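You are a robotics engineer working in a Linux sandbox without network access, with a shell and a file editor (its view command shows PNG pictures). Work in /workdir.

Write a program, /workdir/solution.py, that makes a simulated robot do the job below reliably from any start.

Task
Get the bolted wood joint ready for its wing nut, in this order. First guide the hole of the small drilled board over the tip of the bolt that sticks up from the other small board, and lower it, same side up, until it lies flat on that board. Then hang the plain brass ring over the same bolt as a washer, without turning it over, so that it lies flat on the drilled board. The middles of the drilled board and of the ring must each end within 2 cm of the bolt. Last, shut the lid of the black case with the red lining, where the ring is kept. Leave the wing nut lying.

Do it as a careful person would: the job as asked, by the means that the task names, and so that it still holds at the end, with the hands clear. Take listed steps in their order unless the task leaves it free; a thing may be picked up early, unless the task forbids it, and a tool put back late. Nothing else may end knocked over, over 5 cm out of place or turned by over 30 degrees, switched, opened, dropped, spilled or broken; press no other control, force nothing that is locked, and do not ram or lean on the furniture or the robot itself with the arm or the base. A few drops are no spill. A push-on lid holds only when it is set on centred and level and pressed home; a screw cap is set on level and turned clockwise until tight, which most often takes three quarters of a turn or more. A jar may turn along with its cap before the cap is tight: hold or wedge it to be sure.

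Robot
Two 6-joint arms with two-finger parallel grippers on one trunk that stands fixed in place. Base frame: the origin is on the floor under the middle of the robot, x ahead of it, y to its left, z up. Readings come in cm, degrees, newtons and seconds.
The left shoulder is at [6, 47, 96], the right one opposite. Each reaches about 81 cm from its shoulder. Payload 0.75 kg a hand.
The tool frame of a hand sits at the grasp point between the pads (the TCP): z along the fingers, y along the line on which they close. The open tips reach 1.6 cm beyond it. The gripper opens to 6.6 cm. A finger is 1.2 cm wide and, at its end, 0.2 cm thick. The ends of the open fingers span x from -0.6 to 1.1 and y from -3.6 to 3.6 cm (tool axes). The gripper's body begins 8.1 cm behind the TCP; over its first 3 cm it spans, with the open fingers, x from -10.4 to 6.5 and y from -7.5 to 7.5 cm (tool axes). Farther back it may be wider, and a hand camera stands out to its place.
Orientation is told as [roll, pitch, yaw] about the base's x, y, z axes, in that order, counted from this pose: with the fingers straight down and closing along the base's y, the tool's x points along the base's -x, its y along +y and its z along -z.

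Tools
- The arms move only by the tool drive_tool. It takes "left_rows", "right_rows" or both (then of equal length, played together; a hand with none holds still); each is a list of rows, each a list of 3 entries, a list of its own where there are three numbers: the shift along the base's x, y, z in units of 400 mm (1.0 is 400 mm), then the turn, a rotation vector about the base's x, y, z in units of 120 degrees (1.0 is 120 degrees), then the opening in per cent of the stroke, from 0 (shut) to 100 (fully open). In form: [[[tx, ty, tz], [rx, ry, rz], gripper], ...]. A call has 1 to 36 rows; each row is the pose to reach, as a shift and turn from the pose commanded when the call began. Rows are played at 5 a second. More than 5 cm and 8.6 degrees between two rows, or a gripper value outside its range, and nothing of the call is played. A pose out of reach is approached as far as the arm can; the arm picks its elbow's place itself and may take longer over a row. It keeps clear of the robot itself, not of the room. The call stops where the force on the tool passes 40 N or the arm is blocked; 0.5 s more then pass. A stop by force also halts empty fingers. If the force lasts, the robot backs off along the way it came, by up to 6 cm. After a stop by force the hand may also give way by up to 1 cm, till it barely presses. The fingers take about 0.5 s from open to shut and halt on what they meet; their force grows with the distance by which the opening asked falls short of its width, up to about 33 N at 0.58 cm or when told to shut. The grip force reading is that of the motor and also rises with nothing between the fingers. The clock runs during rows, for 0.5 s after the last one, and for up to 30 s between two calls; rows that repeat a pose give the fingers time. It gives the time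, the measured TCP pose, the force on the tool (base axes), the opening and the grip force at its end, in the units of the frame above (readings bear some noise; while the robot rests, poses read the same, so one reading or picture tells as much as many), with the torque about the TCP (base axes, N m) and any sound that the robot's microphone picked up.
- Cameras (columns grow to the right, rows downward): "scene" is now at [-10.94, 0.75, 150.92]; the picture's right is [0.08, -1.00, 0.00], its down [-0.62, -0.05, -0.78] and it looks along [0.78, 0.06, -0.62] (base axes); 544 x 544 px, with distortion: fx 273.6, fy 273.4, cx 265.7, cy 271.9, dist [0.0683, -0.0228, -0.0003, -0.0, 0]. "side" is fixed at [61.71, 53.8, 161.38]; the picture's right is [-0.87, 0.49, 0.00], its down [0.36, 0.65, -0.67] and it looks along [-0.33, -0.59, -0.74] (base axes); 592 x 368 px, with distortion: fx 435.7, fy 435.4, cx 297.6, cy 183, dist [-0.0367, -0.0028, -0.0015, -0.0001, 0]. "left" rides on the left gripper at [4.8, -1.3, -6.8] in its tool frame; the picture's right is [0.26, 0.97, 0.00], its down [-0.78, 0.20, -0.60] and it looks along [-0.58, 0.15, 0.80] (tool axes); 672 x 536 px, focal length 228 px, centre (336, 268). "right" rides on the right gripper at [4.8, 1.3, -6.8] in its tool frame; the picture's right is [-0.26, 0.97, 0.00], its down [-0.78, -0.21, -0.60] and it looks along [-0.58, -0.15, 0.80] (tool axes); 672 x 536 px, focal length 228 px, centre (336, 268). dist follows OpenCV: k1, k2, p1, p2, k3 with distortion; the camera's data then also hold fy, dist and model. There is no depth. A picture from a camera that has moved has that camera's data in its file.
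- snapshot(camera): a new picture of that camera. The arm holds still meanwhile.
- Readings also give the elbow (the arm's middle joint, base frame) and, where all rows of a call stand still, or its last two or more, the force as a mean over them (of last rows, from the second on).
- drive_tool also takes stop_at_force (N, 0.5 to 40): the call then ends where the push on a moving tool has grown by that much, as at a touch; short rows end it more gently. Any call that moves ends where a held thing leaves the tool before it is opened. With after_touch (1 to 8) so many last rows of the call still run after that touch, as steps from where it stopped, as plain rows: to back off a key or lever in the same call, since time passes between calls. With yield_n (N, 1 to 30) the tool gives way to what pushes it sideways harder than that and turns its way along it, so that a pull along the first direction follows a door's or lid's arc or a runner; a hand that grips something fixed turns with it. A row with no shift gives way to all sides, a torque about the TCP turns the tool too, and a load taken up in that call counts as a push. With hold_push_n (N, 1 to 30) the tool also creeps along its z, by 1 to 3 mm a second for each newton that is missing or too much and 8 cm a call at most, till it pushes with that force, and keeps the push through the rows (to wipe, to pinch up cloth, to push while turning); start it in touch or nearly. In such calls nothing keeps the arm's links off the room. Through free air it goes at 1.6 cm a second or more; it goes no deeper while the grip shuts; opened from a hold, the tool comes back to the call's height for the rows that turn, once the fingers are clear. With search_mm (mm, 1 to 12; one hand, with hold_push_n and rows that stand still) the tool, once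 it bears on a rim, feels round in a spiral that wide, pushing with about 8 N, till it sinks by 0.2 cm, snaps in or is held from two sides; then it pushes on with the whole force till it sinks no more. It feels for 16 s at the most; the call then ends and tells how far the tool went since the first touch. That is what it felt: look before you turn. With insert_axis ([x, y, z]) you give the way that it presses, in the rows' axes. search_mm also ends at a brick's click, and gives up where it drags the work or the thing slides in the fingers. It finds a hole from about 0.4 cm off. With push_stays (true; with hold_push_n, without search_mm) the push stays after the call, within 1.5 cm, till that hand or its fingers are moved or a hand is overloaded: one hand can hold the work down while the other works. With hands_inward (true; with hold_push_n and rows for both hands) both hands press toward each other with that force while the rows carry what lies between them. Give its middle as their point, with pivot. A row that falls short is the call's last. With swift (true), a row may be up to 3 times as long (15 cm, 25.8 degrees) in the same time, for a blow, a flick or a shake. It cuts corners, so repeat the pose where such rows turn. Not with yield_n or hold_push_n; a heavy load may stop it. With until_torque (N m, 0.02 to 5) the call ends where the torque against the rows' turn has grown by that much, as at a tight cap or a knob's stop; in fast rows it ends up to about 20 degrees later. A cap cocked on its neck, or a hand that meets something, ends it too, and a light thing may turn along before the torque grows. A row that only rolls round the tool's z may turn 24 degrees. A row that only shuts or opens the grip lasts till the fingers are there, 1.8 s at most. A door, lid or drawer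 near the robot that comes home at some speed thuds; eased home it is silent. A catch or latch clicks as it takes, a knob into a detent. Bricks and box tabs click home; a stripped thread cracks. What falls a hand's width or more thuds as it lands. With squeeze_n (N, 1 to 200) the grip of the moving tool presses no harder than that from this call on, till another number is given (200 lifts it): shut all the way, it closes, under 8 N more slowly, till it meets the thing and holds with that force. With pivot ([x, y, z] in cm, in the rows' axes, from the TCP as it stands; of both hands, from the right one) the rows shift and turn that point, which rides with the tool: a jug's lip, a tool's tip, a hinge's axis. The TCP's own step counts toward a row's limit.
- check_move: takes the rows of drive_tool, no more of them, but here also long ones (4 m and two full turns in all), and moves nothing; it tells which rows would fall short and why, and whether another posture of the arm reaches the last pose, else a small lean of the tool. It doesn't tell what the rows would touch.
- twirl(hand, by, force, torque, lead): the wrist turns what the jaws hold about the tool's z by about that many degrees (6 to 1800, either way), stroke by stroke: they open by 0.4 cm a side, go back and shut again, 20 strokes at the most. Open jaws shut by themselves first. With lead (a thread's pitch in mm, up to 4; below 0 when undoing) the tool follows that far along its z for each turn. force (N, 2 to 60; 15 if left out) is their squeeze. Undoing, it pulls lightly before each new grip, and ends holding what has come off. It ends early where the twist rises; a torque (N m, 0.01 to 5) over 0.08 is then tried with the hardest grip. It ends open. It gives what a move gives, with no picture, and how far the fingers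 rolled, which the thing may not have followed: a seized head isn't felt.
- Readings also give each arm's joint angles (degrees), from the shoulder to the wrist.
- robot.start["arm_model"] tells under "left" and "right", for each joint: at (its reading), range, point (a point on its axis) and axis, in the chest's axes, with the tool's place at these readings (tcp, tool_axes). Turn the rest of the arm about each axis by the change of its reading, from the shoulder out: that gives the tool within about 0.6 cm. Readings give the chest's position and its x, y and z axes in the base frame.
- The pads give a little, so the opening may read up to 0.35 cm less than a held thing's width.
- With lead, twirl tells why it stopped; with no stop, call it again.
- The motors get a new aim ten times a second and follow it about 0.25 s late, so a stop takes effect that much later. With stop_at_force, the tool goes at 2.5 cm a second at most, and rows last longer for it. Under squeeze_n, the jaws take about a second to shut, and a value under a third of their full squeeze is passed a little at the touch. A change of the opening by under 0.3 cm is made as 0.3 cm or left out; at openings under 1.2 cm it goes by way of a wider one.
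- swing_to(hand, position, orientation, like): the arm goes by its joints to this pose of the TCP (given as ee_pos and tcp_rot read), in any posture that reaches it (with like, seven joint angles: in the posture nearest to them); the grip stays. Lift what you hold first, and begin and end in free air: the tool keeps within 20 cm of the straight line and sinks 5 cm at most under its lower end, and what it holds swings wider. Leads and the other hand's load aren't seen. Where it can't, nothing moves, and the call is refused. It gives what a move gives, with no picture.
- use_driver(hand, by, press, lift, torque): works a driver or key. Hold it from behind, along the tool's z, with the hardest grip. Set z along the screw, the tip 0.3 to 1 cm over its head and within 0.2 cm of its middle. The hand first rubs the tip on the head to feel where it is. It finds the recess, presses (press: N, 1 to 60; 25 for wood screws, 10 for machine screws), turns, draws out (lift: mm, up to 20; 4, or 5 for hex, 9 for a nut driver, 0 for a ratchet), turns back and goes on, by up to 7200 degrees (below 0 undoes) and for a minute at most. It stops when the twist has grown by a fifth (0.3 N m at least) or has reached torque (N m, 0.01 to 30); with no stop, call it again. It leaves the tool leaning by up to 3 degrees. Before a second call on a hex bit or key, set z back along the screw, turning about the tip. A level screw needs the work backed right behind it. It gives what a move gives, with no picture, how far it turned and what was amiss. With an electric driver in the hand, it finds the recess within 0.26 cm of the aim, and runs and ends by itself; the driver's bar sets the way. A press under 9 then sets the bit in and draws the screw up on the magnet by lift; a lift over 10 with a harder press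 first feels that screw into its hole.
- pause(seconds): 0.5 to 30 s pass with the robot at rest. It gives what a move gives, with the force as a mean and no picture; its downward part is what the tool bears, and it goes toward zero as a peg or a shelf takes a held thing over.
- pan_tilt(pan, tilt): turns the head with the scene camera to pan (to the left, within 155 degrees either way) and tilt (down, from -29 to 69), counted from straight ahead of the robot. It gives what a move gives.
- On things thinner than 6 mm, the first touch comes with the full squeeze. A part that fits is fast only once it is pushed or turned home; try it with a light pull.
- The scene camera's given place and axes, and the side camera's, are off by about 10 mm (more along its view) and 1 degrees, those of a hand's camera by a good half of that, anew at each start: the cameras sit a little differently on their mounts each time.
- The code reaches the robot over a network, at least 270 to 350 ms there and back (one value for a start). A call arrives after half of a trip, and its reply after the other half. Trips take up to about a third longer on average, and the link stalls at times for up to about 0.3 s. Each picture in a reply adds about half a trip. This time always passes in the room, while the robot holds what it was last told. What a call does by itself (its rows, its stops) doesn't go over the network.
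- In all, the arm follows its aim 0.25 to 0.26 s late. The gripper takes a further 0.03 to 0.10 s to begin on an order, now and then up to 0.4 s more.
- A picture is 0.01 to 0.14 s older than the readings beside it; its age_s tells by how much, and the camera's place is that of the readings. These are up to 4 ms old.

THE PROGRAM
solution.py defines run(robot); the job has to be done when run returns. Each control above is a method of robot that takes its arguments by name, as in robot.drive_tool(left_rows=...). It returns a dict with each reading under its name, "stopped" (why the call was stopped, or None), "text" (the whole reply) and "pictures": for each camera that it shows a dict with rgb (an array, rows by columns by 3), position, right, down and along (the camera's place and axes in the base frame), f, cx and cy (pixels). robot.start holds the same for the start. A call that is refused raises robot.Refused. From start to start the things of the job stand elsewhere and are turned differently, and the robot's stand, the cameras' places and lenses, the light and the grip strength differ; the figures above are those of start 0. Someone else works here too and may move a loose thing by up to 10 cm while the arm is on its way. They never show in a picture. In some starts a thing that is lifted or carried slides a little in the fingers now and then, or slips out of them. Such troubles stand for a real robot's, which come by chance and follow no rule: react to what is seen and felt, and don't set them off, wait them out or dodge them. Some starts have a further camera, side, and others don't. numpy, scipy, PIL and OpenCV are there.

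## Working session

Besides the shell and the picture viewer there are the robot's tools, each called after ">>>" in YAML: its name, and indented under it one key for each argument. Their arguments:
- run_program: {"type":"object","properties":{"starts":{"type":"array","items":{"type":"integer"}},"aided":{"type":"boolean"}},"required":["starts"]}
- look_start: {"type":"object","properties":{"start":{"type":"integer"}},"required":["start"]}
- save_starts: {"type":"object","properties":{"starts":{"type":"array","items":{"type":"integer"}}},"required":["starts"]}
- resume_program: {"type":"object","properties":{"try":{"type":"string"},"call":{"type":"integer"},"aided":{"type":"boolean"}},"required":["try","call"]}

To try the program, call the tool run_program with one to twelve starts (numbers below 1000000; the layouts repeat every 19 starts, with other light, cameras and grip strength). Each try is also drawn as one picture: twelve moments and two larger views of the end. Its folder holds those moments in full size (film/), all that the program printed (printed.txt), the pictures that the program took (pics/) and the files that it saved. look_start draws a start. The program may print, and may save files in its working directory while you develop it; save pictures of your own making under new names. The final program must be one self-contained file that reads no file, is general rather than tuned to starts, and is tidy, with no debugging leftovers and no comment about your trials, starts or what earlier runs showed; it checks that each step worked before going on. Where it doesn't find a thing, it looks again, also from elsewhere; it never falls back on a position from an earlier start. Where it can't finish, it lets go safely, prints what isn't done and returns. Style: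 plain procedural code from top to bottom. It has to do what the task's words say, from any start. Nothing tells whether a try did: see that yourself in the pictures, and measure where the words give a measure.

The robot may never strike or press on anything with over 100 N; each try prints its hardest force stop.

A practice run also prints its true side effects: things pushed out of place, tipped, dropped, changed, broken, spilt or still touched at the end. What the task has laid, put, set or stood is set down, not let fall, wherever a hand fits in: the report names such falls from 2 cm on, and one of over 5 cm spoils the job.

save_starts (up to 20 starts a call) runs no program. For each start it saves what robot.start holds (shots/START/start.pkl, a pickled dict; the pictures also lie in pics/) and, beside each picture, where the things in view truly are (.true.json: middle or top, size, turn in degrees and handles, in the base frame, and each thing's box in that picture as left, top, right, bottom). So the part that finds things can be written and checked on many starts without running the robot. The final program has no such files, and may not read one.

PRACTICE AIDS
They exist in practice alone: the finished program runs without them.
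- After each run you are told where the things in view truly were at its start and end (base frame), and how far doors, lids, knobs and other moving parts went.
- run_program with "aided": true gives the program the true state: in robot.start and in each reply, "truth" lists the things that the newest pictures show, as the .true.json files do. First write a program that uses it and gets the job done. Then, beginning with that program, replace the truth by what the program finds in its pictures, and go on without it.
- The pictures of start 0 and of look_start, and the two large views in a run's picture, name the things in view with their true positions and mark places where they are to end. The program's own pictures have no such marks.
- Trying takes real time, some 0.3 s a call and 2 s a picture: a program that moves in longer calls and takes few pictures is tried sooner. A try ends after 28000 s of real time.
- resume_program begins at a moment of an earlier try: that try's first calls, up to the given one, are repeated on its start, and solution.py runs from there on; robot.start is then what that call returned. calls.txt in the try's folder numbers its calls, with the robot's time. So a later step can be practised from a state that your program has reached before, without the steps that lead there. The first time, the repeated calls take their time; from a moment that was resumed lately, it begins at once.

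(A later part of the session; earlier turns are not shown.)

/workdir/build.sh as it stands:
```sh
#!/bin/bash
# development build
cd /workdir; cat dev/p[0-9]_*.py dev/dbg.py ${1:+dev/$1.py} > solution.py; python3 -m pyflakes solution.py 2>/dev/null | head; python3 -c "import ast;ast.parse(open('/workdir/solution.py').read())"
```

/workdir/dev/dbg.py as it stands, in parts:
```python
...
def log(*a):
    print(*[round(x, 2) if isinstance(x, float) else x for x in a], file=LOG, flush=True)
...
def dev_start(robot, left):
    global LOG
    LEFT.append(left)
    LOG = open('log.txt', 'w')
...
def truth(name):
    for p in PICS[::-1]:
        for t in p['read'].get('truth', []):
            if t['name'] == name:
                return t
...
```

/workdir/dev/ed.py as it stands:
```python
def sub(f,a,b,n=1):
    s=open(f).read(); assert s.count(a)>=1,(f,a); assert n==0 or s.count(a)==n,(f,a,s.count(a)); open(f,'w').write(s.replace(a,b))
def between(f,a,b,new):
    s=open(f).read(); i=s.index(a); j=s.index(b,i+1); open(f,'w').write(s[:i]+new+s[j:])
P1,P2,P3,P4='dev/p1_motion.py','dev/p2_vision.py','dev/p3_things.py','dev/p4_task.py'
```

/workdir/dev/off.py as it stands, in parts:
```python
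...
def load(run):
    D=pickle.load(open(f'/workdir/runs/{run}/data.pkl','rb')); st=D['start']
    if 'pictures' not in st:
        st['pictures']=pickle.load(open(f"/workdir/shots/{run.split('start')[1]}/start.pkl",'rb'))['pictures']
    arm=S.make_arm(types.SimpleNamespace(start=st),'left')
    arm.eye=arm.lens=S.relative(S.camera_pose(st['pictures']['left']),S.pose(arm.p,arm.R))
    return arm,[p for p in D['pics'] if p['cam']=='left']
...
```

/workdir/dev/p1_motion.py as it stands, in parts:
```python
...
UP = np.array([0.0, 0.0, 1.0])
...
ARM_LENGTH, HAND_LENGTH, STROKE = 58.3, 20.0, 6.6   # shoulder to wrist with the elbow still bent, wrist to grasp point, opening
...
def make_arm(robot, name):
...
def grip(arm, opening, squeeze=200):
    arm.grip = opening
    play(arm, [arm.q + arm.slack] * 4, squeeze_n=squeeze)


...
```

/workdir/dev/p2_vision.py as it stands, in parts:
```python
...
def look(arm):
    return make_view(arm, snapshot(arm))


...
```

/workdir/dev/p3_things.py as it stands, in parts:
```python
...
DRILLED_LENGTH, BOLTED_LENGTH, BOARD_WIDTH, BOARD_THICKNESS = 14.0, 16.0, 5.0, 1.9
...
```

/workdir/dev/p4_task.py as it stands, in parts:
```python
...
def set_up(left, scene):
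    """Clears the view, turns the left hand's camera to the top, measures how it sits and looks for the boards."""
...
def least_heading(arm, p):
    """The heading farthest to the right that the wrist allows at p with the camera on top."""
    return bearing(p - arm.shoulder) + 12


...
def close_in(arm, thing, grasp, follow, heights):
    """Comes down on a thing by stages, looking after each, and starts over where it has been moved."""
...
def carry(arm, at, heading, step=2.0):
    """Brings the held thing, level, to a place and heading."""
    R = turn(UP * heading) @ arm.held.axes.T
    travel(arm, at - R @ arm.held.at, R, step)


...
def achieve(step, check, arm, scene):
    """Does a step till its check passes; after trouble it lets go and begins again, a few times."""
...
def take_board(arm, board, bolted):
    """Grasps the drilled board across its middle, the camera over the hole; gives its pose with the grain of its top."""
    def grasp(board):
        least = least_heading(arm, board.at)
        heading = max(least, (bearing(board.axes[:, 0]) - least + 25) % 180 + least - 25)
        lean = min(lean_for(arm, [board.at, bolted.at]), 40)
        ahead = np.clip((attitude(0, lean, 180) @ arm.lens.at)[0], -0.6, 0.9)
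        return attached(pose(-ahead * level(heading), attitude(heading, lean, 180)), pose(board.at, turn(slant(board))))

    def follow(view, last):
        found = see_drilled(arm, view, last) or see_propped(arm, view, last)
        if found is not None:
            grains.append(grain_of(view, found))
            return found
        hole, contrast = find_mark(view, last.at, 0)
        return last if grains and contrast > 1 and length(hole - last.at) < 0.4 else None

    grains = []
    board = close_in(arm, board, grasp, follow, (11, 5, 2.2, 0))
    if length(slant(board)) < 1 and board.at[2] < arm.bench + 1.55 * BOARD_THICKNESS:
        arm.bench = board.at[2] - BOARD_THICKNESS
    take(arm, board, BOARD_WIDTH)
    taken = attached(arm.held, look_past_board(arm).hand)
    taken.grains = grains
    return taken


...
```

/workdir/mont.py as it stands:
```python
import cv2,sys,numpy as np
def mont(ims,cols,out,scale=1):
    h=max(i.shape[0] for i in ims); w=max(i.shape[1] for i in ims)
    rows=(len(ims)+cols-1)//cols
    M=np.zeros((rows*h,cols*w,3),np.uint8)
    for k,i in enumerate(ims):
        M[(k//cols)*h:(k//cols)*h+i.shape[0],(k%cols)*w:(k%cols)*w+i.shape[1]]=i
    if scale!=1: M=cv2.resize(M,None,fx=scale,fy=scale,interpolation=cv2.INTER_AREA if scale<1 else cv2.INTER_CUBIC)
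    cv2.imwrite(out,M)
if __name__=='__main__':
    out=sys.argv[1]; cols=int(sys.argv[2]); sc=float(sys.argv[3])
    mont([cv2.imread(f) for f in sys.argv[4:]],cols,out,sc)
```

View /workdir/runs/028_start75/film.png

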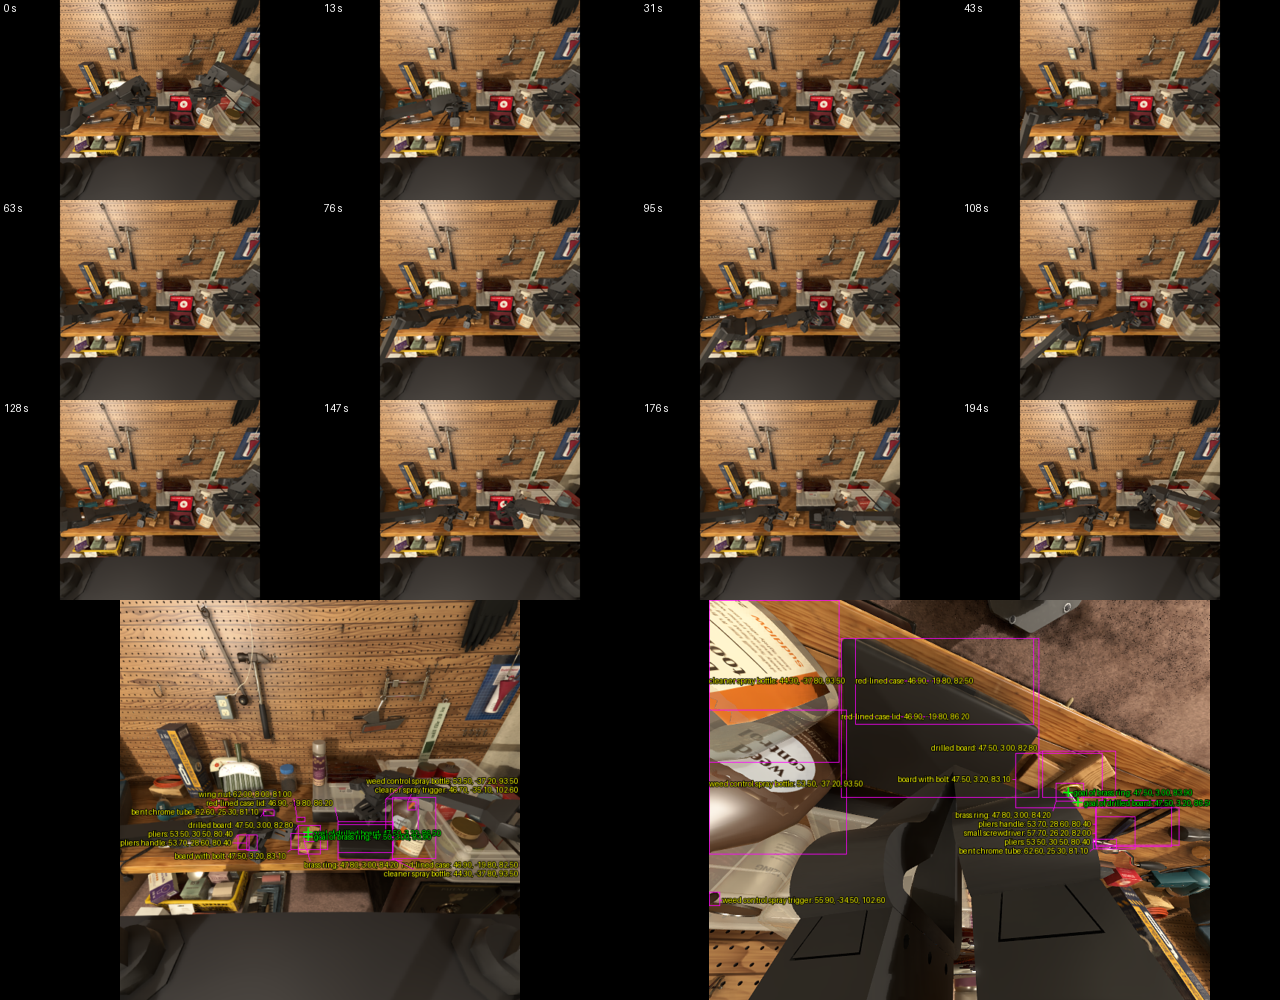

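```bash
cd /workdir && python3 mont.py v/a.png 3 0.66 runs/028_start75/pics/{015,019,021,025,027,030,032,034,041}_left.png; for n in 015 019 021 025 027 030 032 034 041; do python3 -c "
import json;d=json.load(open('runs/028_start75/pics/${n}_left.json'));print('$n',d.get('position'),d.get('along'))"; done
```

```text
015 [42.59, 21.41, 108.08] [-0.0986, -0.154, -0.9831]
019 [46.76, 20.45, 100.56] [-0.1529, -0.1798, -0.9718]
021 [46.94, 20.54, 94.72] [-0.1426, -0.1796, -0.9733]
025 [51.3, 17.35, 100.51] [-0.1523, -0.172, -0.9732]
027 [51.22, 17.29, 94.64] [-0.1516, -0.1752, -0.9728]
030 [51.05, 17.38, 91.88] [-0.1557, -0.1735, -0.9724]
032 [51.17, 17.39, 89.93] [-0.1414, -0.1797, -0.9736]
034 [51.2, 17.43, 89.86] [-0.1415, -0.187, -0.9721]
041 [51.31, 17.33, 101.86] [-0.1473, -0.1773, -0.9731]
```

View /workdir/v/a.png

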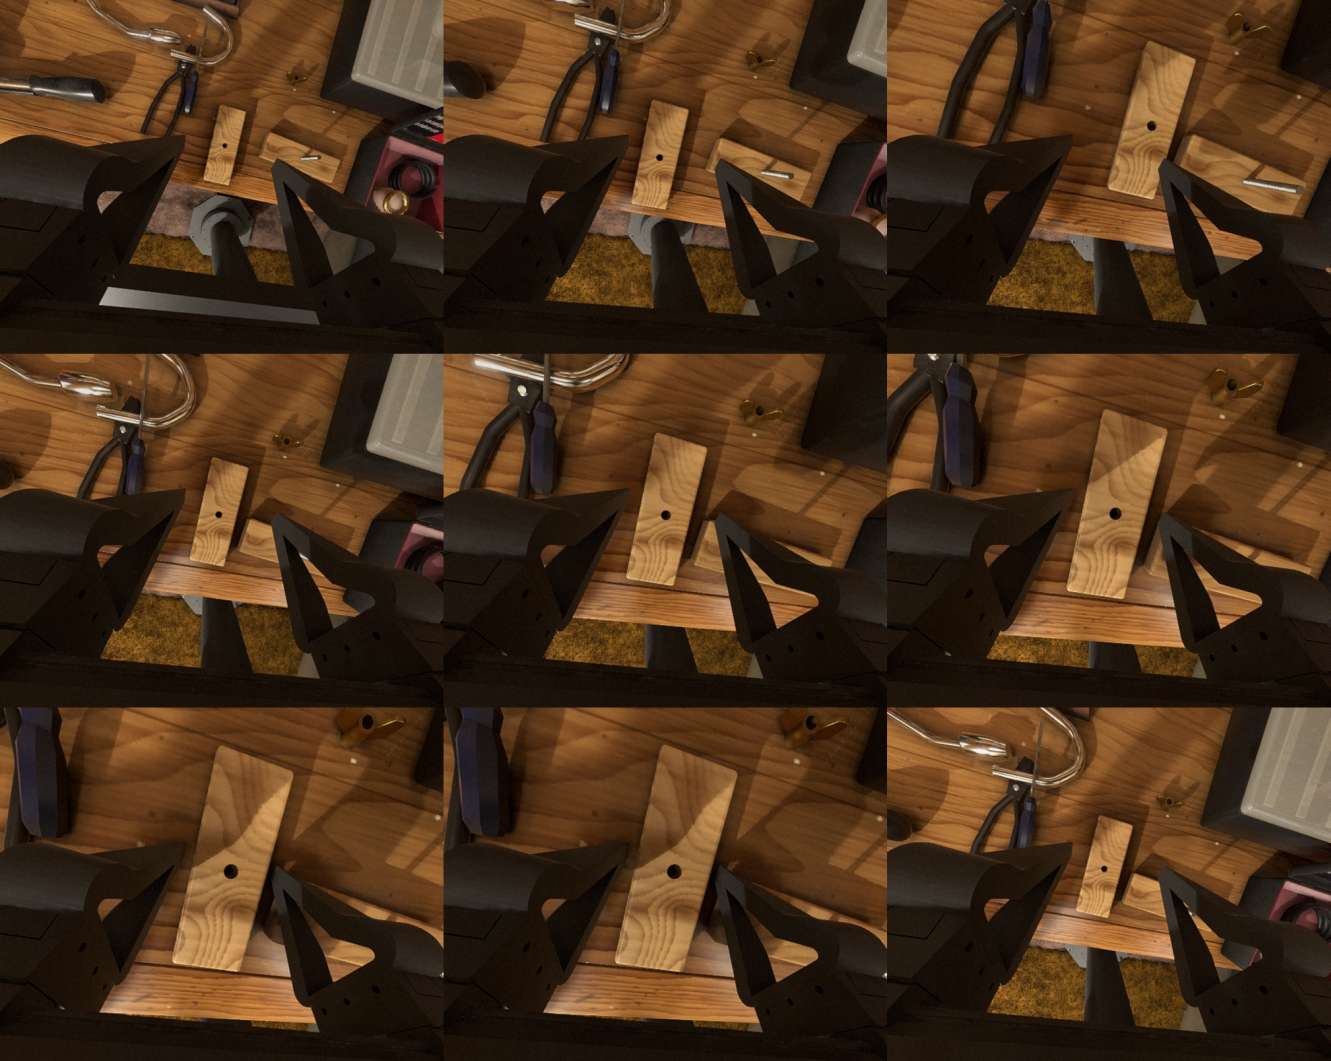

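```bash
cd /workdir && python3 - <<'E'
import glob,re,numpy as np
np.set_printoptions(precision=2,suppress=True,linewidth=200)
rows=[];rings=[]
for f in sorted(glob.glob('runs/0[12]*/log.txt')):
    if int(f[5:8])<15: continue
    prev=None
    for l in open(f):
        if l.startswith('  close'):
            v=[float(x) for x in re.findall(r'-?\d+\.?\d*(?:e-?\d+)?',l)]
            h=v[0]; off=v[-3:]
            if h==0 and prev==2.2: rows.append(off+[f])
            if h==0 and prev==1.8: rings.append(off+[f])
            prev=h
a=np.array([r[:3] for r in rows]); print(len(a)); print(np.percentile(a,[0,5,50,95,100],axis=0))
print([r for r in rows if abs(r[1])>0.25])
a=np.array([r[:3] for r in rings]); print(len(a)); print(np.percentile(a,[0,5,50,95,100],axis=0))
E
```

```text
113
[[-0.17 -0.32 -0.28]
 [-0.08 -0.22 -0.13]
 [ 0.01 -0.07  0.01]
 [ 0.11  0.1   0.12]
 [ 0.23  0.18  0.17]]
[[0.01, -0.26, 0.08, 'runs/016_start31/log.txt'], [-0.16, -0.28, -0.09, 'runs/016_start40/log.txt'], [-0.02, -0.29, 0.12, 'runs/016_start43/log.txt'], [-0.07, -0.32, 0.06, 'runs/022_start2/log.txt']]
50
[[-0.17 -0.23 -0.53]
 [-0.11 -0.15 -0.37]
 [ 0.   -0.07 -0.08]
 [ 0.15  0.09  0.23]
 [ 0.22  0.12  0.38]]
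```

```bash
cd /workdir && python3 - <<'E'
import sys; sys.path.insert(0,'dev')
from ed import *
sub(P4, '''    grains = []
    board = close_in(''','''    grains = []
    arm.grip = 100 * (BOARD_WIDTH + 1) / STROKE
    board = close_in(''')
E
cat > dev/exp12.py <<'E'


_sj = sight_joint
FORCED = []
def sight_joint(arm, joint):
    if not FORCED:
        FORCED.append(1)
        rng = np.random.default_rng(int(abs(arm.robot.start['left_ee_pos'][0] * 1000 + arm.robot.start['pictures']['scene']['f'] * 1000)) + SEED)
        share = rng.uniform(0.0, 1.0)
        start = arm.p + arm.R @ arm.held.at
        at = start + share * (joint.at + 4.5 * UP - start)
        carry(arm, at, least_heading(arm, at) + 5)
        log("DROP", share, at)
        grip(arm, 100); grip(arm, 0)
        carry(arm, joint.at + 4.5 * UP, least_heading(arm, joint.at) + 5)
    return _sj(arm, joint)
SEED = 0
def _run(robot):
    del FORCED[:]
    left, right = make_arm(robot, "left"), make_arm(robot, "right")
    dev_start(robot, left)
    scene = SimpleNamespace(left=left, right=right, drilled=None, home=None, bolted=None, joint=None, case=None, lowered=False)
    set_up(left, scene)
    achieve(mount_board, check_board, left, scene)
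    print(achieve(hang_ring, check_ring, left, scene))
    look(left); log("END", truth("brass ring"))
E
./build.sh exp12
```

```text
(no output)
```

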